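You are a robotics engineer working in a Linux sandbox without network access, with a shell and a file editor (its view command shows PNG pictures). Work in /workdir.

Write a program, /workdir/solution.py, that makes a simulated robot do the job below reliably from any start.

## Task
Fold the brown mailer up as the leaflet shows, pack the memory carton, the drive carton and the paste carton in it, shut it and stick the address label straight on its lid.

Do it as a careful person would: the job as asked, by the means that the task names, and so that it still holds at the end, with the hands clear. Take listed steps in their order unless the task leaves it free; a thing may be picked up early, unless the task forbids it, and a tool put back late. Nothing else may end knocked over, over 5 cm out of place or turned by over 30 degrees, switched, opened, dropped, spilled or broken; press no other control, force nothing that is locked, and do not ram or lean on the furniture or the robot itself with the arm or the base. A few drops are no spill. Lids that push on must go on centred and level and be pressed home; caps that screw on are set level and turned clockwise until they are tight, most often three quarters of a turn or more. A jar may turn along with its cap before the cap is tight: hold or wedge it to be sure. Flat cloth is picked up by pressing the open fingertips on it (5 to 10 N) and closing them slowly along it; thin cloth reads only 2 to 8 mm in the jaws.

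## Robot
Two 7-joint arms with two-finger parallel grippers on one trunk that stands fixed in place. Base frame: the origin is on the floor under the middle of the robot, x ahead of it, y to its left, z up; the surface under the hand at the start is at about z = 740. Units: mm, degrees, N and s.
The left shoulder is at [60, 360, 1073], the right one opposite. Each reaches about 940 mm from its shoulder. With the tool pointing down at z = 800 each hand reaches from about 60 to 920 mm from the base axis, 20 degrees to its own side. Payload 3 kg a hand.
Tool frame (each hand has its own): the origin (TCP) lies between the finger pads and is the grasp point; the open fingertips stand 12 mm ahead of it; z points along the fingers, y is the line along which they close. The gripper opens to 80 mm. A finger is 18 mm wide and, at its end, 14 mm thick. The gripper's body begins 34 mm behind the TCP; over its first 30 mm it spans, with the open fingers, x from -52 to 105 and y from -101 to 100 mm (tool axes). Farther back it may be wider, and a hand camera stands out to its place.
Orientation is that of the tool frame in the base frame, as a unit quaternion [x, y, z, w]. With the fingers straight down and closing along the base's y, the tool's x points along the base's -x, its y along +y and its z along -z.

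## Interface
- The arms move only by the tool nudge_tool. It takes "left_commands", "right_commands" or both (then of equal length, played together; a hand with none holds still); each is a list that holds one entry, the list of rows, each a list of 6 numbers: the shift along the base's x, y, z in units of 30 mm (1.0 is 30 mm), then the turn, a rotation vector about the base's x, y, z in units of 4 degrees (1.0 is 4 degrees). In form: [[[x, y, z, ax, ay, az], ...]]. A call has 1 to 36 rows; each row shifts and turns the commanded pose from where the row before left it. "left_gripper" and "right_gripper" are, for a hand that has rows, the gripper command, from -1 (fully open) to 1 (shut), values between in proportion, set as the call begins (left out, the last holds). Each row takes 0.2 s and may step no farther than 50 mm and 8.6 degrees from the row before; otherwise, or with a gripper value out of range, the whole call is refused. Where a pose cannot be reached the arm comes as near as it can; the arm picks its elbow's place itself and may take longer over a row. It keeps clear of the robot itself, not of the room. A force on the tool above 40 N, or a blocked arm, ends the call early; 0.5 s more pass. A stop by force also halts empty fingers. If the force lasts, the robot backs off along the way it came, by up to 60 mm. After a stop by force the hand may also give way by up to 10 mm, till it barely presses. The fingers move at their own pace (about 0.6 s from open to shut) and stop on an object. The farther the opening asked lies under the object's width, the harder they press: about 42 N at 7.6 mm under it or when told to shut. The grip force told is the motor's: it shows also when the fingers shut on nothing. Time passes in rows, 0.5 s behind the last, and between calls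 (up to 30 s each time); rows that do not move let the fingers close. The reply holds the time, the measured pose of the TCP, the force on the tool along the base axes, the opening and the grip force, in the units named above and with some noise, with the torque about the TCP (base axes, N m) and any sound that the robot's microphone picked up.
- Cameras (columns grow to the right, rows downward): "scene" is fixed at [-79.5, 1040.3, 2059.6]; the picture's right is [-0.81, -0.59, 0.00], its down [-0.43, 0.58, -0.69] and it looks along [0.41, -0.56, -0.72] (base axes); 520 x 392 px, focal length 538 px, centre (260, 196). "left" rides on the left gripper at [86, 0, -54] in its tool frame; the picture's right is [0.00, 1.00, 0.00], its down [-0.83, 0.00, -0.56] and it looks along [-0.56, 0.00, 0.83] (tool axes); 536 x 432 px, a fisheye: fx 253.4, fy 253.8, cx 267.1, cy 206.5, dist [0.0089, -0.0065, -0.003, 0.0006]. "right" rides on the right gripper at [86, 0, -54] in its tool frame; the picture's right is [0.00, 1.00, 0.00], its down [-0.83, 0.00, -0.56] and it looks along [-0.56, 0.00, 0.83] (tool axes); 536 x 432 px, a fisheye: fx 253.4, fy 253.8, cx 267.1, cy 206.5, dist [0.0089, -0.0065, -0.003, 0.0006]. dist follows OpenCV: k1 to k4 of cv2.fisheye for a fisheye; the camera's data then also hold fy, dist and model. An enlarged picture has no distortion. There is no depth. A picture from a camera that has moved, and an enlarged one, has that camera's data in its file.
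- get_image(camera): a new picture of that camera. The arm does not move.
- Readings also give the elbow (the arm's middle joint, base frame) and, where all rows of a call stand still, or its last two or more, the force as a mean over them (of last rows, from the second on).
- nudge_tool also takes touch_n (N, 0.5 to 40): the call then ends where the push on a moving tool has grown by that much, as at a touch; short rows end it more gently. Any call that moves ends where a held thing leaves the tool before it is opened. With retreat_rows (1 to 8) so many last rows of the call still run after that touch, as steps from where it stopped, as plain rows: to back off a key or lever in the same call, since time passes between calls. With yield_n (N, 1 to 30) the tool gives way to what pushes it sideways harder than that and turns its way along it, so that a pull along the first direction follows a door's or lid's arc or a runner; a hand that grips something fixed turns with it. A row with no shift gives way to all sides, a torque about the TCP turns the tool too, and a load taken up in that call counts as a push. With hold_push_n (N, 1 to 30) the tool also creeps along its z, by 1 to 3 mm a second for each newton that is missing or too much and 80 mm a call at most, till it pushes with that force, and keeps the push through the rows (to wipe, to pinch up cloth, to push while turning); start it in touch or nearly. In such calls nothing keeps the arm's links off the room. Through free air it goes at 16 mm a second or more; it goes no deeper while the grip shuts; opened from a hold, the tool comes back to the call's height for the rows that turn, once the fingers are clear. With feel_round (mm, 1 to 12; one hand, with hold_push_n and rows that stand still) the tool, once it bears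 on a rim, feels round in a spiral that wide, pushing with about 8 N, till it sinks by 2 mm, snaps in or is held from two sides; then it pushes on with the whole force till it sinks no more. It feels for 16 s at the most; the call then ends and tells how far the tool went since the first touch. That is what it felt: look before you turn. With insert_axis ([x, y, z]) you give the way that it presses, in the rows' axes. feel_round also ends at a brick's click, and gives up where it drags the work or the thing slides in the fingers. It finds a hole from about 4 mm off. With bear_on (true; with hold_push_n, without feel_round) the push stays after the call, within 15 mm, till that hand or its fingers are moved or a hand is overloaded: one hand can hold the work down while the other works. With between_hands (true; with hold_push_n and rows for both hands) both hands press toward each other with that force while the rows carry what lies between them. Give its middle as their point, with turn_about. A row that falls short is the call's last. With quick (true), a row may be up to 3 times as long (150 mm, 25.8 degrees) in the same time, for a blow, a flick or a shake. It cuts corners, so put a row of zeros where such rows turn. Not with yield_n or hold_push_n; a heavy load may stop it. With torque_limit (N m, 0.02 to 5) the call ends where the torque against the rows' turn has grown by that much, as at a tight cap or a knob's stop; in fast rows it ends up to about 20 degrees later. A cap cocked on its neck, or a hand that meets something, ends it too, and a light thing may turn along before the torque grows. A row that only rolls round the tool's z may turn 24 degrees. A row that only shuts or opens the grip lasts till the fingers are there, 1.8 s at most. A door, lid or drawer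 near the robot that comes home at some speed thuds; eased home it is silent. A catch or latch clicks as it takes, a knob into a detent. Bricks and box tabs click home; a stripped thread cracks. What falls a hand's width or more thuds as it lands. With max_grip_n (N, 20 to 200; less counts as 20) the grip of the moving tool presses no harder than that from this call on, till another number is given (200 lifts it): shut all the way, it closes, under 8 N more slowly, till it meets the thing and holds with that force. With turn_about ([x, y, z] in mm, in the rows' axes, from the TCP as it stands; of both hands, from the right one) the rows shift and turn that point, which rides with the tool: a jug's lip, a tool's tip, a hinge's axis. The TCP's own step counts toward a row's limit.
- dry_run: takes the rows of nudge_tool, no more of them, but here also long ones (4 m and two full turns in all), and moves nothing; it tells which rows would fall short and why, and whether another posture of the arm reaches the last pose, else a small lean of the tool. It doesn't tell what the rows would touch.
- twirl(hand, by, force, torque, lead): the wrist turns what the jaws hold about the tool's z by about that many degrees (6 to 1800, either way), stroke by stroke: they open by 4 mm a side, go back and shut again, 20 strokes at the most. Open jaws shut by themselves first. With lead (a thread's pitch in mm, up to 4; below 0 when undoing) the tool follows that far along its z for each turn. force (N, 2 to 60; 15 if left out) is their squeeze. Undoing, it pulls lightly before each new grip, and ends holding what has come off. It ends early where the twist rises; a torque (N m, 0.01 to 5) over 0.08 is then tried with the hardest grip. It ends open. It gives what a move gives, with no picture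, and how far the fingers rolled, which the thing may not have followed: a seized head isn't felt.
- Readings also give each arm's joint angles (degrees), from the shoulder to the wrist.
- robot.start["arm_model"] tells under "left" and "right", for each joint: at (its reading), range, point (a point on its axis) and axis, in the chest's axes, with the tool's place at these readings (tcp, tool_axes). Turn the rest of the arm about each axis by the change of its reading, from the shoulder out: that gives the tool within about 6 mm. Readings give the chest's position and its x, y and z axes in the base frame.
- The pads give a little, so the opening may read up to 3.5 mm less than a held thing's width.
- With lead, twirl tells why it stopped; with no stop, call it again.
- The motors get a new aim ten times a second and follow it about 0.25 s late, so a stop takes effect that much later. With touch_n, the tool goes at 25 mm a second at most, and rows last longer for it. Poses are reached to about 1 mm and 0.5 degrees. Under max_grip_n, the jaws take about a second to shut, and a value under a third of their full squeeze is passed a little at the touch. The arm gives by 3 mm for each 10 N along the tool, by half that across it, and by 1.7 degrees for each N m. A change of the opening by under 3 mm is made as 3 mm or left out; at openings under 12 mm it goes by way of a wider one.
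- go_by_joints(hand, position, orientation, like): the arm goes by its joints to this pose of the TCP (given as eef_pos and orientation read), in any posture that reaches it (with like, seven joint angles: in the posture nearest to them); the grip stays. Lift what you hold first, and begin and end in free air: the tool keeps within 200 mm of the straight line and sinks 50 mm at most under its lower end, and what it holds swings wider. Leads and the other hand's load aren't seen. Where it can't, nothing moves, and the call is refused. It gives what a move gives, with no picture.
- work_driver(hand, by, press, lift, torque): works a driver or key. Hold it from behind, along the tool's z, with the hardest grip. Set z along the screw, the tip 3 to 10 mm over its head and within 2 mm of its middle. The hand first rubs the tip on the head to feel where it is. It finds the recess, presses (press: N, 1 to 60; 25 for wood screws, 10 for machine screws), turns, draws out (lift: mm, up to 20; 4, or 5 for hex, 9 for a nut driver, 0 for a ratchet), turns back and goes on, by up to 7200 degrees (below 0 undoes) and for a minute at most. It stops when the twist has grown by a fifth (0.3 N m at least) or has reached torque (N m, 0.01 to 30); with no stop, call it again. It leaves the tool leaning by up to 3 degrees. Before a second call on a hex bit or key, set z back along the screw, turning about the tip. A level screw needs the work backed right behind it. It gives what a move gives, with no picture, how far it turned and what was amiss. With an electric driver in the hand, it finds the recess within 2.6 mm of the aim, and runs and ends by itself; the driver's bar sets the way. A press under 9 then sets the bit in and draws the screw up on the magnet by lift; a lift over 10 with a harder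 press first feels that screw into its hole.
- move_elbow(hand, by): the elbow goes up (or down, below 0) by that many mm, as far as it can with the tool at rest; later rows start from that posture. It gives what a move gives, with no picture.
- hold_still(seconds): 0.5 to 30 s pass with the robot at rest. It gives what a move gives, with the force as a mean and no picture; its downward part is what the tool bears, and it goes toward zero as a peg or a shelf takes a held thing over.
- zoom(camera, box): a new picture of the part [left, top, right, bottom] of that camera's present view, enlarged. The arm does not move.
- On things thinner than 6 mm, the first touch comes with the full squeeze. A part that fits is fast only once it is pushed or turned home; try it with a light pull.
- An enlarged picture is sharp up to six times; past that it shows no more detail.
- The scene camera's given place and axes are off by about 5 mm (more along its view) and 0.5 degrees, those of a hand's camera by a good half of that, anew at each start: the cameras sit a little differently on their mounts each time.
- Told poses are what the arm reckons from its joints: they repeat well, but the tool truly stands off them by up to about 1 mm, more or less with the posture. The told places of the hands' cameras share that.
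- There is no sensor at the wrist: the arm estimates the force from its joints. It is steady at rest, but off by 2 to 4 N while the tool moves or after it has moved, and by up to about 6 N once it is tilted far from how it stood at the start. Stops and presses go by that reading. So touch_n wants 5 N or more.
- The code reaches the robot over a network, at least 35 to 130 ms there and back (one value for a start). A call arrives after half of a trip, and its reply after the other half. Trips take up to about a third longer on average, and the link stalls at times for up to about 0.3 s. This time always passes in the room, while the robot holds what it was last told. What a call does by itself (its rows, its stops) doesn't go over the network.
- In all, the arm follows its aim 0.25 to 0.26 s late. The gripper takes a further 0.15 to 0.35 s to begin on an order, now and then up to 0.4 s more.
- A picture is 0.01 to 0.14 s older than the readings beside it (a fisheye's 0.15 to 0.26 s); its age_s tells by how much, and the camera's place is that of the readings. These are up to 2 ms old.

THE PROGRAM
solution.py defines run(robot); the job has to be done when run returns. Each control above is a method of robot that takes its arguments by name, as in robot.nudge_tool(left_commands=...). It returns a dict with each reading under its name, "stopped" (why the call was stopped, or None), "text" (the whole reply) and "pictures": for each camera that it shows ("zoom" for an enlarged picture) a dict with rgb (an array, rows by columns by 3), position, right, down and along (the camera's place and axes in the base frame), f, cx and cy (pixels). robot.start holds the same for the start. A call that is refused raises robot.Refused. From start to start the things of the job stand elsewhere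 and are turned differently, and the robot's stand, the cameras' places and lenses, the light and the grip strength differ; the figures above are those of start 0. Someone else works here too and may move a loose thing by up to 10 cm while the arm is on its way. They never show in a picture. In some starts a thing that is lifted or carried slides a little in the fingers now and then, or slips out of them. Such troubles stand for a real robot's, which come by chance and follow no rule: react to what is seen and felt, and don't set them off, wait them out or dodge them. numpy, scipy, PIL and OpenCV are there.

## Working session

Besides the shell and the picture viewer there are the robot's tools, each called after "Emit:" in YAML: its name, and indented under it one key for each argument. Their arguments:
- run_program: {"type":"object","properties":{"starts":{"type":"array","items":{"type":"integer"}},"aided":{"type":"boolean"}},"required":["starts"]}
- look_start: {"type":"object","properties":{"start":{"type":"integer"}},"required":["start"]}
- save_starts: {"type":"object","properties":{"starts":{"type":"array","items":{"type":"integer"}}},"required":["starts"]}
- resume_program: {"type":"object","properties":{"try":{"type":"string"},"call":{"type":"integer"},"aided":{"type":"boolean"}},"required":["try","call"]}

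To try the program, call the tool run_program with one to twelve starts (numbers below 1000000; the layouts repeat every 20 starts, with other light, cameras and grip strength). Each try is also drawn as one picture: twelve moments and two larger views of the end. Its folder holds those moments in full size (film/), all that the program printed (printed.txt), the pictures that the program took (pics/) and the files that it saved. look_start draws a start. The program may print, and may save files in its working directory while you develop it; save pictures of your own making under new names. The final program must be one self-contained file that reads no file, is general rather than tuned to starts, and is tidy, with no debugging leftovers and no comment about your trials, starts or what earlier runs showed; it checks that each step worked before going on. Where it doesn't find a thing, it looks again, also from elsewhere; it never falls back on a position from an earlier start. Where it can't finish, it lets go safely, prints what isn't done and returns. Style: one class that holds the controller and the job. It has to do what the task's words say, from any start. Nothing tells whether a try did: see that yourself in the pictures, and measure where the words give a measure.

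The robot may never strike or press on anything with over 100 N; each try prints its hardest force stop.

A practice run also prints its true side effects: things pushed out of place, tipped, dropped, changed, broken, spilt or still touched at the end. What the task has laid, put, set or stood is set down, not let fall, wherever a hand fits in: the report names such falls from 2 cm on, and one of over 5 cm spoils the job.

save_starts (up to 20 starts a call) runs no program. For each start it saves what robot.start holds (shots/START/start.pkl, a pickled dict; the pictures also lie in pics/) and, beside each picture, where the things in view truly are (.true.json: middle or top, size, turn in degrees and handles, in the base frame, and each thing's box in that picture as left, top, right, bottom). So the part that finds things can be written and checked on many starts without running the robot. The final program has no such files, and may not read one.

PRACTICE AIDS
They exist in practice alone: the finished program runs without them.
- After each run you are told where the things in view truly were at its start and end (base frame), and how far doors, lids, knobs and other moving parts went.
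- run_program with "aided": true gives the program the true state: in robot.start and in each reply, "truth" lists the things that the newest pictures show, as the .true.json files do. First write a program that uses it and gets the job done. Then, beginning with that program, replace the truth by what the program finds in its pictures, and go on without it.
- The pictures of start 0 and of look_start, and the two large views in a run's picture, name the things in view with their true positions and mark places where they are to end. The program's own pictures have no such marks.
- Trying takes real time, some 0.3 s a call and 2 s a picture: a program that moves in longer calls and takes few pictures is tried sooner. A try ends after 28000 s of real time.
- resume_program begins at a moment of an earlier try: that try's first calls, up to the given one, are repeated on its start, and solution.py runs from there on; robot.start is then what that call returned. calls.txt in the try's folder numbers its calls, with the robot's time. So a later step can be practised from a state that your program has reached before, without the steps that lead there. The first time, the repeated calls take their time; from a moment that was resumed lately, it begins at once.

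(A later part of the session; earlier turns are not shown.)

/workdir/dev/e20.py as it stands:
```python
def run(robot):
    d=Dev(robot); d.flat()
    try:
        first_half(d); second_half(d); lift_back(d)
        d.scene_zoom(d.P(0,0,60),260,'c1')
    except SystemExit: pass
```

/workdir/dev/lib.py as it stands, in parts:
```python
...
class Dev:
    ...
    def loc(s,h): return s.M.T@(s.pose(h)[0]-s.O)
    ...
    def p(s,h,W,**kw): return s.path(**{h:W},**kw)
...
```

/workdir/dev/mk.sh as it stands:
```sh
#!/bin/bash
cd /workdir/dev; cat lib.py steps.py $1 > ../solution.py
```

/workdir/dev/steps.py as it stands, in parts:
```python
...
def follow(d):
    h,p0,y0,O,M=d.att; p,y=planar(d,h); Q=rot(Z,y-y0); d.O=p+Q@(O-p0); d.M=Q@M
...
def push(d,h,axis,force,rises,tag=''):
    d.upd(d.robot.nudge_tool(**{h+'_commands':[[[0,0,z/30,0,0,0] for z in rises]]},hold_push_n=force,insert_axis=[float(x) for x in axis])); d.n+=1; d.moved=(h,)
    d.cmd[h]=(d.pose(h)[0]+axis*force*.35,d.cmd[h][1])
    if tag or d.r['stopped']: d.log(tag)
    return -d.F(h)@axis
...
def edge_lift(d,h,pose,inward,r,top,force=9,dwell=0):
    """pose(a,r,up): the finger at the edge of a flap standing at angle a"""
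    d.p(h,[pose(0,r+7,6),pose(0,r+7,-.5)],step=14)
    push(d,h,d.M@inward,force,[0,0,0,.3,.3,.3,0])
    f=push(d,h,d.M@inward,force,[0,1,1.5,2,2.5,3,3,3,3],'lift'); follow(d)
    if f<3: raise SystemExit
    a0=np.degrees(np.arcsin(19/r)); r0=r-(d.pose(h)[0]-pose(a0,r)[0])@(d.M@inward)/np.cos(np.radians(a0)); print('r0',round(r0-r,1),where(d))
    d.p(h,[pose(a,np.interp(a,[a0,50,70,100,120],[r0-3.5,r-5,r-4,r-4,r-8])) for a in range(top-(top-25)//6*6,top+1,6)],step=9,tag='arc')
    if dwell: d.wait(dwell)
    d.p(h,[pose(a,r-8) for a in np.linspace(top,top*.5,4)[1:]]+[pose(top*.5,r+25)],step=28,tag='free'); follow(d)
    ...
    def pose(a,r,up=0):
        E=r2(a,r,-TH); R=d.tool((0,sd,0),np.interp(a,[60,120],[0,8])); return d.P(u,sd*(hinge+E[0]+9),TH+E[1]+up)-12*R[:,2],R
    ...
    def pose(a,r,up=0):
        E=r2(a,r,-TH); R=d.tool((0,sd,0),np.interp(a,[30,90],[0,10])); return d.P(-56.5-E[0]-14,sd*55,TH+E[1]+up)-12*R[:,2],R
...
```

Emit:
resume_program:
  try: "032_start11"
  call: 3
  aided: true

```text
start 11: the program ran to its end; ended at 11 s after 4 calls; force stops 0; side effects: parcel is still touched; parcel back is still touched; parcel lid is still touched; parcel left back ear is still touched; picture: runs/033_start11/film.png
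truly, at the start (base frame, mm): brown mailer middle [428.0, 93.0, 741.0], turned -80.0 degrees; memory carton middle [384.0, -212.0, 748.0], turned 17.0 degrees; brown mailer inside top [431.0, 93.0, 743.0], turned -80.0 degrees; drive carton middle [577.0, -258.0, 748.0], turned 14.0 degrees; paste carton middle [723.0, -181.0, 748.0], turned 47.0 degrees; address label middle [685.0, 341.0, 815.0], turned -119.0 degrees; brown mailer left back ear middle [493.0, 227.0, 741.0], turned to 0.0 degrees (shut 90.0, open 0.0); brown mailer back wall middle [517.0, 109.0, 741.0], turned to -0.0 degrees (shut 90.0, open 0.0); brown mailer left outer wall middle [404.0, 223.0, 741.0], turned to -0.0 degrees (shut 90.0, open 0.0); brown mailer left lid wing middle [584.0, 235.0, 741.0], turned to 0.0 degrees (shut 90.0, open 0.0); brown mailer lid middle [604.0, 125.0, 741.0], turned to -0.0 degrees (shut 90.0, open 0.0); brown mailer left wall top middle [397.0, 260.0, 741.0], turned to 0.0 degrees (shut 90.0, open 0.0); brown mailer left inner wall middle [390.0, 296.0, 741.0], turned to 0.0 degrees (shut 90.0, open 0.0); brown mailer left front ear middle [318.0, 194.0, 741.0], turned to -0.0 degrees (shut 90.0, open 0.0); brown mailer front wall middle [339.0, 76.0, 741.0], turned to 0.0 degrees (shut 90.0, open 0.0); brown mailer right back ear middle [537.0, -9.0, 741.0], turned to 0.0 degrees (shut 90.0, open 0.0)
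truly, at the end (base frame, mm): brown mailer middle [428.0, 92.0, 742.0], turned -80.0 degrees; memory carton middle [384.0, -212.0, 748.0], turned 17.0 degrees; brown mailer inside top [432.0, 93.0, 743.0], turned -80.0 degrees; drive carton middle [577.0, -258.0, 748.0], turned 14.0 degrees; paste carton middle [723.0, -181.0, 748.0], turned 47.0 degrees; address label middle [685.0, 341.0, 815.0], turned -119.0 degrees; brown mailer left back ear middle [494.0, 227.0, 743.0], turned to 4.3 degrees (shut 90.0, open 0.0); brown mailer back wall middle [517.0, 109.0, 741.0], turned to 0.0 degrees (shut 90.0, open 0.0); brown mailer right back ear middle [537.0, -9.0, 742.0], turned to 0.0 degrees (shut 90.0, open 0.0); brown mailer left wall top middle [397.0, 260.0, 742.0], turned to -0.0 degrees (shut 90.0, open 0.0); brown mailer left outer wall middle [404.0, 223.0, 742.0], turned to -0.0 degrees (shut 90.0, open 0.0); brown mailer right lid wing middle [625.0, 15.0, 742.0], turned to 0.1 degrees (shut 90.0, open 0.0); brown mailer lid middle [604.0, 125.0, 741.0], turned to 0.0 degrees (shut 90.0, open 0.0); brown mailer left inner wall middle [391.0, 296.0, 742.0], turned to -0.0 degrees (shut 90.0, open 0.0); brown mailer left lid wing middle [584.0, 235.0, 742.0], turned to 0.0 degrees (shut 90.0, open 0.0); brown mailer right outer wall middle [452.0, -38.0, 742.0], turned to 0.0 degrees (shut 90.0, open 0.0)
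truly, parts that move: brown mailer left back ear turns from 90 (shut) to 0 (open) degrees: 0 at the start, 0 to 4.3 on the way, 4.3 at the end; brown mailer back wall turns from 90 (shut) to 0 (open) degrees: -0 at the start, -0 to -0 on the way, 0 at the end; brown mailer left outer wall turns from 90 (shut) to 0 (open) degrees: -0 at the start, -0 to -0 on the way, -0 at the end; brown mailer left lid wing turns from 90 (shut) to 0 (open) degrees: 0 at the start, 0 to 0 on the way, 0 at the end; brown mailer lid turns from 90 (shut) to 0 (open) degrees: -0 at the start, -0 to -0 on the way, 0 at the end; brown mailer left wall top turns from 90 (shut) to 0 (open) degrees: 0 at the start, 0 to 0 on the way, -0 at the end; brown mailer left inner wall turns from 90 (shut) to 0 (open) degrees: 0 at the start, 0 to 0 on the way, -0 at the end; brown mailer left front ear turns from 90 (shut) to 0 (open) degrees: -0 at the start, -0 to -0 on the way, -0 at the end
[0] start t6 l(86.2,163.6,102.1) F(-0,1,-0) w0 j0,22 r(101.0,-60.0,15.7) F(-3,-2,18) w80 j-8,24  | M [428, 93, 742] -80 t0  
[1] down t8 l(86.4,164.3,12.3) F(-0,0,1) w0 j-0,9  | M [428, 93, 742] -80 t0  
[2] edge t10 l(86.1,156.0,12.7) F(-0,6,-1) w0 j-0,9  | M [428, 93, 742] -80 t0  
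None
[3] l1 t11 l(86.4,155.4,16.7) F(-0,7,-0) w0 j-0,10 LBE=4 | M [428, 92, 742] -80 t0  
None
```

View /tmp/z.png

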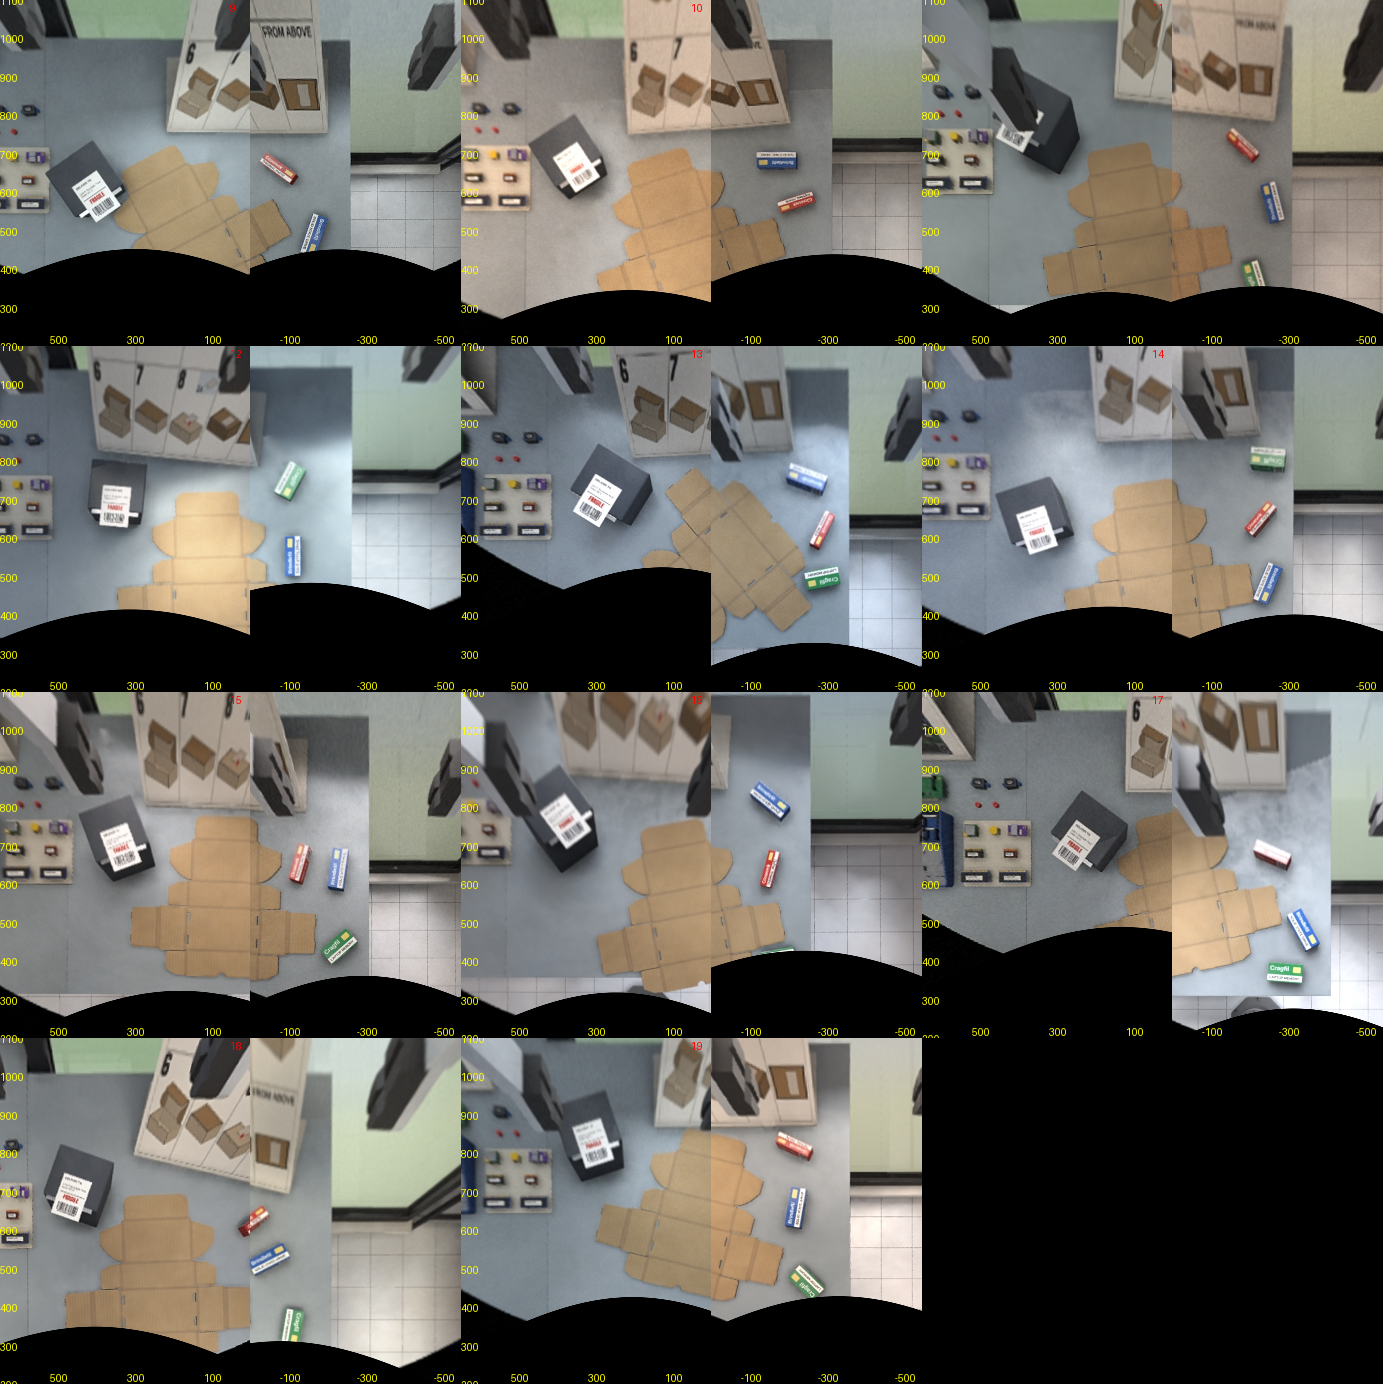

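```bash
cd /workdir; python3 - <<'E'
s=open('dev/steps.py').read()
a=s.index("    d.p(h,[pose(0,r+7,6),pose(0,r+7,-.5)],step=14)"); b=s.index("    a0=np.degrees(np.arcsin(19/r))")
s=s[:a]+'''    for attempt in range(3):
        d.p(h,[pose(0,r+6,6),pose(0,r+6,-.3)],step=14)
        push(d,h,d.M@inward,force,[0,0,0,.2,.2,.2,0])
        if not d.r['stopped']:
            f=push(d,h,d.M@inward,force,[0,1,1.5,2,2.5,3,3,3,3],'lift'); follow(d)
            if f>3: break
        d.p(h,[pose(0,r+12,d.loc(h)[2]-8)]); d.cmd[h]=d.pose(h); follow(d)
    else: raise SystemExit
'''+s[b:]
open('dev/steps.py','w').write(s)
E
dev/mk.sh e20.py
```

```text
(no output)
```

Emit:
run_program:
  starts: [11]
  aided: true

```text
start 11: the program ran to its end; ended at 22 s after 14 calls; force stops 2, the hardest at 40 N; side effects: parcel is still touched; parcel back is still touched; picture: runs/034_start11/film.png
truly, at the start (base frame, mm): brown mailer middle [428.0, 93.0, 741.0], turned -80.0 degrees; memory carton middle [384.0, -212.0, 748.0], turned 17.0 degrees; brown mailer inside top [431.0, 93.0, 743.0], turned -80.0 degrees; drive carton middle [577.0, -258.0, 748.0], turned 14.0 degrees; paste carton middle [723.0, -181.0, 748.0], turned 47.0 degrees; address label middle [685.0, 341.0, 815.0], turned -119.0 degrees; brown mailer left back ear middle [493.0, 227.0, 741.0], turned to 0.0 degrees (shut 90.0, open 0.0); brown mailer back wall middle [517.0, 109.0, 741.0], turned to -0.0 degrees (shut 90.0, open 0.0); brown mailer left outer wall middle [404.0, 223.0, 741.0], turned to -0.0 degrees (shut 90.0, open 0.0); brown mailer left lid wing middle [584.0, 235.0, 741.0], turned to 0.0 degrees (shut 90.0, open 0.0); brown mailer lid middle [604.0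, 125.0, 741.0], turned to -0.0 degrees (shut 90.0, open 0.0); brown mailer left wall top middle [397.0, 260.0, 741.0], turned to 0.0 degrees (shut 90.0, open 0.0); brown mailer left inner wall middle [390.0, 296.0, 741.0], turned to 0.0 degrees (shut 90.0, open 0.0); brown mailer left front ear middle [318.0, 194.0, 741.0], turned to -0.0 degrees (shut 90.0, open 0.0); brown mailer front wall middle [339.0, 76.0, 741.0], turned to 0.0 degrees (shut 90.0, open 0.0); brown mailer right back ear middle [537.0, -9.0, 741.0], turned to 0.0 degrees (shut 90.0, open 0.0)
truly, at the end (base frame, mm): brown mailer middle [430.0, 81.0, 742.0], turned -80.0 degrees; memory carton middle [384.0, -212.0, 748.0], turned 17.0 degrees; brown mailer inside top [434.0, 82.0, 743.0], turned -80.0 degrees; drive carton middle [577.0, -258.0, 748.0], turned 14.0 degrees; paste carton middle [723.0, -181.0, 748.0], turned 47.0 degrees; address label middle [685.0, 341.0, 815.0], turned -119.0 degrees; brown mailer back wall middle [519.0, 97.0, 741.0], turned to 0.0 degrees (shut 90.0, open 0.0); brown mailer left back ear middle [496.0, 215.0, 744.0], turned to 5.4 degrees (shut 90.0, open 0.0); brown mailer right back ear middle [539.0, -21.0, 742.0], turned to 0.0 degrees (shut 90.0, open 0.0); brown mailer left wall top middle [400.0, 248.0, 742.0], turned to 0.0 degrees (shut 90.0, open 0.0); brown mailer left inner wall middle [393.0, 285.0, 742.0], turned to 0.0 degrees (shut 90.0, open 0.0); brown mailer lid middle [606.0, 113.0, 741.0], turned to -0.0 degrees (shut 90.0, open 0.0); brown mailer left outer wall middle [406.0, 212.0, 742.0], turned to 0.0 degrees (shut 90.0, open 0.0); brown mailer right lid wing middle [626.0, 2.0, 742.0], turned to 0.1 degrees (shut 90.0, open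 0.0); brown mailer left lid wing middle [587.0, 223.0, 742.0], turned to 0.0 degrees (shut 90.0, open 0.0); brown mailer right outer wall middle [453.0, -49.0, 742.0], turned to 0.0 degrees (shut 90.0, open 0.0)
truly, parts that move: brown mailer left back ear turns from 90 (shut) to 0 (open) degrees: 0 at the start, 0 to 5.4 on the way, 5.4 at the end; brown mailer back wall turns from 90 (shut) to 0 (open) degrees: -0 at the start, -0 to -0 on the way, 0 at the end; brown mailer left outer wall turns from 90 (shut) to 0 (open) degrees: -0 at the start, -0 to -0 on the way, 0 at the end; brown mailer left lid wing turns from 90 (shut) to 0 (open) degrees: 0 at the start, 0 to 0 on the way, 0 at the end; brown mailer lid turns from 90 (shut) to 0 (open) degrees: -0 at the start, -0 to -0 on the way, -0 at the end; brown mailer left wall top turns from 90 (shut) to 0 (open) degrees: 0 at the start, 0 to 0 on the way, 0 at the end; brown mailer left inner wall turns from 90 (shut) to 0 (open) degrees: 0 at the start, 0 to 0 on the way, 0 at the end; brown mailer left front ear turns from 90 (shut) to 0 (open) degrees: -0 at the start, -0 to -0 on the way, -0 at the end
flat [427.7  92.9 740. ] 10.402880576088176
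[3] pin t6 r(101.2,-59.7,15.8) F(-6,-2,19) w80 j-7,24  | M [428, 93, 742] -80 t0  
[6] lift t12 l(86.3,151.8,31.4) F(-1,-0,-1) w0 j-0,12 LBE=3 | M [428, 93, 742] -79 t0  
  !! 7 left err 3.4 0.1 
  STOP 8 stopped in row 3 (left hand): the force on the tool passed its limit at 40 N (th
[10] lift t18 l(86.9,137.7,32.0) F(0,-1,-0) w0 j-1,12 LBE=5 | M [430, 81, 741] -80 t0  
  !! 11 left err 3.6 0.2 
[13]  t22 l(86.5,160.9,12.3) F(-1,1,-2) w0 j-1,9 LBE=5 | M [430, 81, 742] -80 t0 stopped in row 3 (left hand): the force on the tool passed its limit a 
  !! 14 left err 3.5 0.2
```

```bash
cd /workdir; cat dev/lib.py; cat dev/mk.sh
```

```text
import numpy as np, json, pickle
from PIL import Image
from scipy.spatial.transform import Rotation as Rot, Slerp
np.set_printoptions(precision=1, suppress=True, linewidth=200)
L,Rr='left','right'
def V(*a): return np.array(a,float)
def unit(v): v=np.asarray(v,float); return v/np.linalg.norm(v)
def rot(axis,deg): return Rot.from_rotvec(unit(axis)*np.radians(deg)).as_matrix()
X,Y,Z=np.eye(3)
DOWN=np.array([[-1,0,0],[0,1,0],[0,0,-1.]])
def frame(z,x):
    z=unit(z); x=unit(np.asarray(x,float)-z*np.dot(x,z)); return np.column_stack([x,np.cross(z,x),z])
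class Dev:
    def __init__(s,robot):
        s.robot=robot; s.r=robot.start; s.T={}; s.n=0; s.moved=(L,Rr)
        s.upd(robot.start)
        s.cmd={h:s.pose(h) for h in (L,Rr)}
    def upd(s,r):
        if 'left_eef_pos' in r: s.r=r
        t=r.get('truth')
        if t:
            for x in (t['things'] if isinstance(t,dict) else t): s.T[x['name'].replace('brown mailer ','')]=x
            s.last=[x['name'].replace('brown mailer ','') for x in (t['things'] if isinstance(t,dict) else t)]
        return r
    def pose(s,h): return np.array(s.r[h+'_eef_pos'],float), Rot.from_quat(s.r[h+'_orientation']).as_matrix()
    def F(s,h): return np.array(s.r[h+'_contact_force'])
    def ang(s):
        ab=lambda n:''.join(w[0] for w in n.split()).upper()
        m=s.T['brown mailer']
        return ' '.join(f"{ab(n)}={s.T[n]['now']:.0f}" for n in sorted(s.last) if 'now' in s.T[n] and abs(s.T[n]['now'])>1.6)+f" | M {[int(c) for c in m['centre']]} {m['yaw']:.0f} t{m['tilt']}"
    def log(s,tag=''):
        f=lambda a,n=1:','.join(f'{x:.{n}f}' for x in a)
        print(f"[{s.n}] {tag} t{s.r['time']:.0f}", *[f"{h[0]}({f(s.loc(h))}) F({f(s.M.T@s.F(h),0)}) w{s.r[h+'_grip_width']:.0f} j{f(s.r[h+'_joint angles'][4:6],0)}" for h in s.moved], s.ang() if s.T else '', (s.r['stopped'] or '')[:70], s.extra()[-110:])
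    def path(s,left=None,right=None,step=25,turn=6,grip=None,tag='',**kw):
        """lists of (p,R) waypoints, equal length for both hands"""
        W={h:w for h,w in ((L,left),(Rr,right)) if w is not None}
        n=len(next(iter(W.values()))); s.moved=tuple(W)
        rows={h:[] for h in W}; cur={h:s.cmd[h] for h in W}
        for i in range(n):
            d={h:(W[h][i][0]-cur[h][0],Rot.from_matrix(W[h][i][1]@cur[h][1].T).as_rotvec(degrees=True)) for h in W}
            k=max(1,*[int(np.ceil(max(np.linalg.norm(a)/step,np.linalg.norm(b)/turn)-1e-6)) for a,b in d.values()])
            for h in W:
                rows[h]+=[list(d[h][0]/k/30)+list(d[h][1]/k/4)]*k; cur[h]=W[h][i]
        N=len(next(iter(rows.values())))
        for i in range(0,N,36):
            a={h+'_commands':[rows[h][i:i+36]] for h in W}
            for h,g in (grip or {}).items(): a[h+'_gripper']=float(np.clip(1-g/40,-1,1))
            s.upd(s.robot.nudge_tool(**a,**kw)); s.n+=1
            if s.r['stopped']:
                if not tag: print('  STOP',s.n,s.r['stopped'][:80])
                break
        for h in W:
            p,R=s.pose(h); err=np.linalg.norm(p-cur[h][0]); short=s.extra(); f=np.linalg.norm(s.F(h))
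            ea=Rot.from_matrix(R@cur[h][1].T).magnitude()*57.3
            lost=err>2.5+.4*max(f-3,0) or (f<5 and ea>2)
            s.cmd[h]=(p,R) if s.r['stopped'] or short or lost else cur[h]
            if not s.r['stopped'] and (short or lost): print('  !!',s.n,h,'err',round(err,1),round(ea,1),short[-90:])
            if short and 'would meet' in short or 'at its end' in short: s.log('short'); raise SystemExit
        if tag: s.log(tag)
        return s.r
    def go(s,left=None,right=None,**kw):
        return s.path([left] if left is not None else None,[right] if right is not None else None,**kw)
    def pic(s,cam,name=None,box=None):
        r=s.robot.zoom(camera=cam,box=[float(b) for b in box]) if box is not None else s.robot.get_image(camera=cam)
        s.n+=1; s.upd(r); p=next(iter(r['pictures'].values()))
        if name:
            Image.fromarray(np.asarray(p['rgb']).astype(np.uint8)).save(name+'.png'); pickle.dump(p,open(name+'.pkl','wb'))
        return p
    def scene_zoom(s,P,half,name):
        if not hasattr(s,'scene'): s.scene=s.robot.start.get('pictures',{}).get('scene') or s.pic('scene')
        c=s.scene
        d=np.array(P)-c['position']; z=d@c['along']; u=c['cx']+c['f']*(d@c['right'])/z; v=c['cy']+c['f']*(d@c['down'])/z; w=c['f']*half/z
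        return s.pic('scene',name,[max(0,u-w),max(0,v-w*.75),min(520,u+w),min(392,v+w*.75)])
    def mailer(s):
        m=s.T['brown mailer']; s.O=V(m['centre'][0],m['centre'][1],740); s.M=rot(Z,m['yaw']+90)
    def dry(s,h,W):
        cur=s.cmd[h]; rows=[]
        for p,R in W:
            rows.append(list((p-cur[0])/30)+list(Rot.from_matrix(R@cur[1].T).as_rotvec(degrees=True)/4)); cur=(p,R)
        return s.robot.dry_run(**{h+'_commands':[rows]})
    def flat(s):
        N={'brown mailer':(0,0),'lid':(179.5,0),'tuck flap':(265,0),'left inner wall':(0,206.7),'right inner wall':(0,-206.7),'left outer wall':(0,132),'right outer wall':(0,-132),'back wall':(90.5,0),'left wall top':(0,169.7),'right wall top':(0,-169.7)}
        k=[n for n in N if n in s.T]; a=np.array([complex(*N[n]) for n in k]); b=np.array([complex(*s.T[n]['centre'][:2]) for n in k])
        r=np.sum((b-b.mean())*np.conj(a-a.mean())); r/=abs(r); o=b.mean()-r*a.mean()
        s.O=V(o.real,o.imag,740); s.M=rot(Z,np.degrees(np.angle(r))); print('flat',s.O,np.degrees(np.angle(r)))
    def wait(s,t): s.upd(s.robot.hold_still(seconds=t)); s.n+=1
    def P(s,u,v,z): return s.O+s.M@V(u,v,z)
    def tool(s,xdir,tilt=0,zdir=None):
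        """tool pointing down, camera side toward xdir (mailer frame); tilt leans the hand toward the camera side"""
        x=s.M@V(*xdir); x=unit(x); z=-Z*np.cos(np.radians(tilt))-x*np.sin(np.radians(tilt))
        return frame(z,x)
    def shift(s,h,d,**kw):
        p,R=s.cmd[h]; return s.go(**{h:(p+np.asarray(d,float),R)},**kw)
    def loc(s,h): return s.M.T@(s.pose(h)[0]-s.O)
    def extra(s):
        keep=[l for l in s.r['text'].split('\n') if not any(l.startswith(k) for k in ('time','left_','right_','chest','left joints','right joints'))]
        return ' / '.join(k for k in keep if not k.startswith(("stopped","stops so far")))[:400]
    def bear(s,h,n=15):
        s.upd(s.robot.nudge_tool(**{h+'_commands':[[[0]*6]*5]},hold_push_n=n,bear_on=True)); s.n+=1; s.cmd[h]=s.pose(h); s.moved=(h,); s.log('bear')
    def feel(s,h,d,force,step=1.5,far=20):
        d=unit(d); f0=s.F(h)
        for i in range(int(far/step)):
            s.shift(h,d*step)
            if -(s.F(h)-f0)@d>force: return True
        return False

    def p(s,h,W,**kw): return s.path(**{h:W},**kw)
def r2(a,x,y):
    t=np.radians(a); return V(x*np.cos(t)-y*np.sin(t),x*np.sin(t)+y*np.cos(t))
HAND={1:L,-1:Rr}
TH=1.35
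def fw_pose(d,sd,a,r=57,v=65,lean=15):
    """hand on side sd gripping the front wall standing at angle a"""
    E=r2(a,r,0); return d.P(-56.5-E[0],sd*v,TH+E[1]), rot(d.M@Y,a-90)@d.tool((0,sd,0),lean)
def chain_edge(a,rel,depth):
    I=V(98,TH)+r2(a,68.3,0)+r2(a+rel/2,6.8,0); ab=a+rel
    return I+(r2(ab,67.4,-TH)-V(0,depth) if ab<90 else r2(ab,67.4-depth,-TH))
def jaw(d,sd,g,v,z,lean,u=0):
    """body along v; (v,z) is the outer finger's pad edge"""
    c=V(v,z)+r2(90-lean,12,g/2); return d.P(u,sd*c[0],c[1]),rot(d.M@X,-sd*lean)@d.tool((-1,0,0))
def iw_pt(a,b,rho):
    return V(98,TH)+r2(a,68.3,0)+r2(a+(b-a)*.75,6.8,0)+r2(b,rho,-TH)
def hold_iw(d,sd,a,b,rho):
    c=V(98,TH)+r2(a,68.3,0)+r2(a+(b-a)*.75,6.8,0)+r2(b,rho,0)
    return d.P(0,sd*c[0],c[1]),rot(d.M@X,-sd*(90-b))@d.tool((-1,0,0))
#!/bin/bash
cd /workdir/dev; cat lib.py steps.py $1 > ../solution.py
```

```bash
cd /workdir; cat dev/steps.py; cat dev/e20.py; echo ------; cat dev/e12.py
```

```text
def pin(d,h,u,v,lean=0,sd=1,over=7):
    R=d.tool((0,sd,0),lean); low=2.7+9*np.sin(np.radians(lean))
    return lambda z:(d.P(u,v,low+(z if z else -over))-12*R[:,2],R)
def planar(d,h):
    p,R=d.pose(h); return (p+12*R[:,2])*V(1,1,0),np.degrees(np.arctan2(R[1,1],R[0,1]))
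def attach(d,h): d.att=(h,*planar(d,h),d.O.copy(),d.M.copy())
def follow(d):
    h,p0,y0,O,M=d.att; p,y=planar(d,h); Q=rot(Z,y-y0); d.O=p+Q@(O-p0); d.M=Q@M
def where(d): return f"est {d.O[0]:.1f} {d.O[1]:.1f} {np.degrees(np.arctan2(d.M[1,0],d.M[0,0]))-90:.1f}"
def push(d,h,axis,force,rises,tag=''):
    d.upd(d.robot.nudge_tool(**{h+'_commands':[[[0,0,z/30,0,0,0] for z in rises]]},hold_push_n=force,insert_axis=[float(x) for x in axis])); d.n+=1; d.moved=(h,)
    d.cmd[h]=(d.pose(h)[0]+axis*force*.35,d.cmd[h][1])
    if tag or d.r['stopped']: d.log(tag)
    return -d.F(h)@axis
def hold_wing(d,a,w,phi=0,rho=47,cam=-1,sd=-1,bend=0):
    e0=V(np.cos(np.radians(a)),0,np.sin(np.radians(a))); a=a+bend; e1=V(np.cos(np.radians(a)),0,np.sin(np.radians(a))); n=V(-e1[2],0,e1[0])
    wd=np.cos(np.radians(w))*sd*Y+np.sin(np.radians(w))*n
    p=V(56.5,sd*87.5,TH)+68*e0+66*e1+rho*wd; c,s=np.cos(np.radians(phi)),np.sin(np.radians(phi))
    return d.P(*p),d.M@frame(-(c*wd+s*e1),cam*(c*e1-s*wd))
def edge_lift(d,h,pose,inward,r,top,force=9,dwell=0):
    """pose(a,r,up): the finger at the edge of a flap standing at angle a"""
    for attempt in range(3):
        d.p(h,[pose(0,r+6,6),pose(0,r+6,-.3)],step=14)
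        push(d,h,d.M@inward,force,[0,0,0,.2,.2,.2,0])
        if not d.r['stopped']:
            f=push(d,h,d.M@inward,force,[0,1,1.5,2,2.5,3,3,3,3],'lift'); follow(d)
            if f>3: break
        d.p(h,[pose(0,r+12,d.loc(h)[2]-8)]); d.cmd[h]=d.pose(h); follow(d)
    else: raise SystemExit
    a0=np.degrees(np.arcsin(19/r)); r0=r-(d.pose(h)[0]-pose(a0,r)[0])@(d.M@inward)/np.cos(np.radians(a0)); print('r0',round(r0-r,1),where(d))
    d.p(h,[pose(a,np.interp(a,[a0,50,70,100,120],[r0-3.5,r-5,r-4,r-4,r-8])) for a in range(top-(top-25)//6*6,top+1,6)],step=9,tag='arc')
    if dwell: d.wait(dwell)
    d.p(h,[pose(a,r-8) for a in np.linspace(top,top*.5,4)[1:]]+[pose(top*.5,r+25)],step=28,tag='free'); follow(d)
def set_pin(d,h,A):
    d.p(h,[A(4)],step=30); d.p(h,[A(0)],step=4,tag='pin'); attach(d,h)
def side_flap(d,sd,u,hinge):
    def pose(a,r,up=0):
        E=r2(a,r,-TH); R=d.tool((0,sd,0),np.interp(a,[60,120],[0,8])); return d.P(u,sd*(hinge+E[0]+9),TH+E[1]+up)-12*R[:,2],R
    return pose
def front_flap(d,sd):
    def pose(a,r,up=0):
        E=r2(a,r,-TH); R=d.tool((0,sd,0),np.interp(a,[30,90],[0,10])); return d.P(-56.5-E[0]-14,sd*55,TH+E[1]+up)-12*R[:,2],R
    return pose
def inner_flap(d,sd):
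    def pose(a,r,up=0):
        E=r2(a,r,-TH); return d.P(0,sd*(169.7+E[0]+14),TH+E[1]+12+up),d.tool((-1,0,0))
    return pose
def front_ear(d,sd):
    W=HAND[sd]; RW=d.tool((-1,0,0))
    def front(e,z=43,rho=32):
        t=np.radians(e); o=TH+9*abs(np.cos(t))+15*abs(np.sin(t)); u0=np.interp(e,[0,40,90,130],[-68,-58,-64,-68])
        return d.P(u0+rho*np.sin(t)-o*np.cos(t),sd*(95+rho*np.cos(t)+o*np.sin(t)),z+12),RW
    d.p(W,[front(-25,100),front(-25)],step=40,turn=8.5)
    d.p(W,[front(e) for e in range(0,131,13)],step=20,tag='ear130')
    d.wait(3.5)
    d.p(W,[front(110),front(90),front(60),front(50),front(50,100)],step=30,tag='rest')
def first_half(d):
    A=pin(d,Rr,100,-58,10,-1,over=9); ear=side_flap(d,1,86,95.2)
    d.go(right=A(70),left=ear(0,60,90),grip={L:0,Rr:80},step=48,turn=8.5)
    set_pin(d,Rr,A)
    edge_lift(d,L,ear,-Y,53.3,132,dwell=3.5)
    fw=front_flap(d,1); d.p(L,[fw(0,76,90)],step=45)
    edge_lift(d,L,fw,X,69,135,10,dwell=4)
    front_ear(d,1)
def second_half(d):
    B=pin(d,L,100,58,10,1,over=9); d.p(L,[B(90),B(40)],grip={L:80},step=45,turn=8.5); set_pin(d,L,B)
    d.shift(Rr,V(0,0,90),step=45,grip={Rr:80}); d.p(Rr,[(d.P(-20,-150,120),d.tool((-.7,-.7,0)))],grip={Rr:0},step=45,turn=8.5)
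    front_ear(d,-1)
    iw=inner_flap(d,-1); d.p(Rr,[iw(0,78,90)],step=45,turn=8.5); edge_lift(d,Rr,iw,Y,70.8,110,dwell=1)
    ear=side_flap(d,-1,86,95.2); d.p(Rr,[ear(0,60,90)],step=45,turn=8.5); edge_lift(d,Rr,ear,Y,53.3,132,dwell=3.5)
    wing=side_flap(d,-1,191,87); d.p(Rr,[wing(0,67,80)],step=45,turn=8.5); edge_lift(d,Rr,wing,Y,60,105,dwell=2)
def lift_back(d):
    W=Rr; C=pin(d,L,0,192,5,over=9)
    d.shift(L,V(0,0,90),step=45); d.p(L,[C(90),C(40)],step=45,turn=8.5); set_pin(d,L,C)
    d.p(W,[hold_wing(d,0,62,0,95)],grip={W:44},step=40,turn=8.5)
    d.p(W,[hold_wing(d,0,62)],step=20)
    d.p(W,[hold_wing(d,0,62)],grip={W:0},tag='grasp')
    wf=lambda a:np.interp(a,[0,80],[62,0])
    d.p(W,[hold_wing(d,a,wf(a),bend=min(5,a/2)) for a in (5,10,15,20,28,36,44,52,60,68,76,84,91)],step=25,turn=8.5,tag='carry')
    d.wait(3)
def grab_front(d,sd):
    H=HAND[sd]
    d.p(H,[fw_pose(d,sd,90,125)],grip={H:44},step=45,turn=8.5)
    d.p(H,[fw_pose(d,sd,90)],step=25)
    d.p(H,[fw_pose(d,sd,90)],grip={H:0},tag='front'); attach(d,H)
def run(robot):
    d=Dev(robot); d.flat()
    try:
        first_half(d); second_half(d); lift_back(d)
        d.scene_zoom(d.P(0,0,60),260,'c1')
    except SystemExit: pass
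------
def hold_iw(d,sd,a,b,rho):
    c=V(98,TH)+r2(a,68.3,0)+r2(a+(b-a)*.75,6.8,0)+r2(b,rho,0)
    return d.P(0,sd*c[0],c[1]),rot(d.M@X,-sd*(90-b))@d.tool((-1,0,0))
def run(robot):
    d=Dev(robot); d.mailer(); sd=1; W,H=HAND[sd],HAND[-sd]
    J=lambda *a:jaw(d,sd,*a); G=lambda a,b:hold_iw(d,sd,a,b,52)
    d.p(W,[G(2,68)]*3,grip={W:20},step=10,tag='fork')
    d.p(W,[G(2,68)]*3,grip={W:0},step=10,tag='grasp')
    for A in (((12,74),(24,80),(35,86)),((50,95),(60,99),(70,103)),((80,107),(91,110))):
        d.p(W,[G(a,b) for a,b in A],step=12,tag=f'carry{A[-1]}')
    d.upd(robot.hold_still(seconds=4))
    d.scene_zoom(d.P(-20,70,50),110,'a0')
    d.p(W,[G(75,100),G(60,88),G(52,82)],step=15,tag='back')
    d.p(W,[G(52,82)]*3,grip={W:58},tag='open')
    d.p(W,[hold_iw(d,sd,52,82,100)],step=25,tag='rest')
    d.p(W,[J(58,240,120,35),J(58,215,50,45)],step=30)
    d.p(W,[J(58,150,38,45)],step=12,tag='s1')
    d.p(W,[J(58,124,44,42),J(58,112,49,30)],step=10,tag='s2')
    d.p(W,[J(58,104,52,20)],step=10,tag='s3')
    d.scene_zoom(d.P(-20,70,50),110,'a1')
    d.p(W,[J(40,103,48,10)],grip={W:40},step=8,tag='s4')
    d.p(W,[J(40,101,38,3)],step=8,tag='s5')
    d.p(W,[J(24,101,35,0)],grip={W:24},step=8,tag='s6')
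    d.pic(W,'a2')
    d.p(W,[J(10,99.6,34,0)]*4,grip={W:0},tag='pinch')
    d.pic(W,'a3')
    d.p(W,[d.cmd[W]]*4,grip={W:50},tag='open')
    d.p(H,[d.cmd[H]]*4,grip={H:50},tag='openH')
    d.shift(W,V(0,0,90),tag='up')
    d.pic(W,'a4'); d.scene_zoom(d.P(-20,70,50),110,'a5')
```

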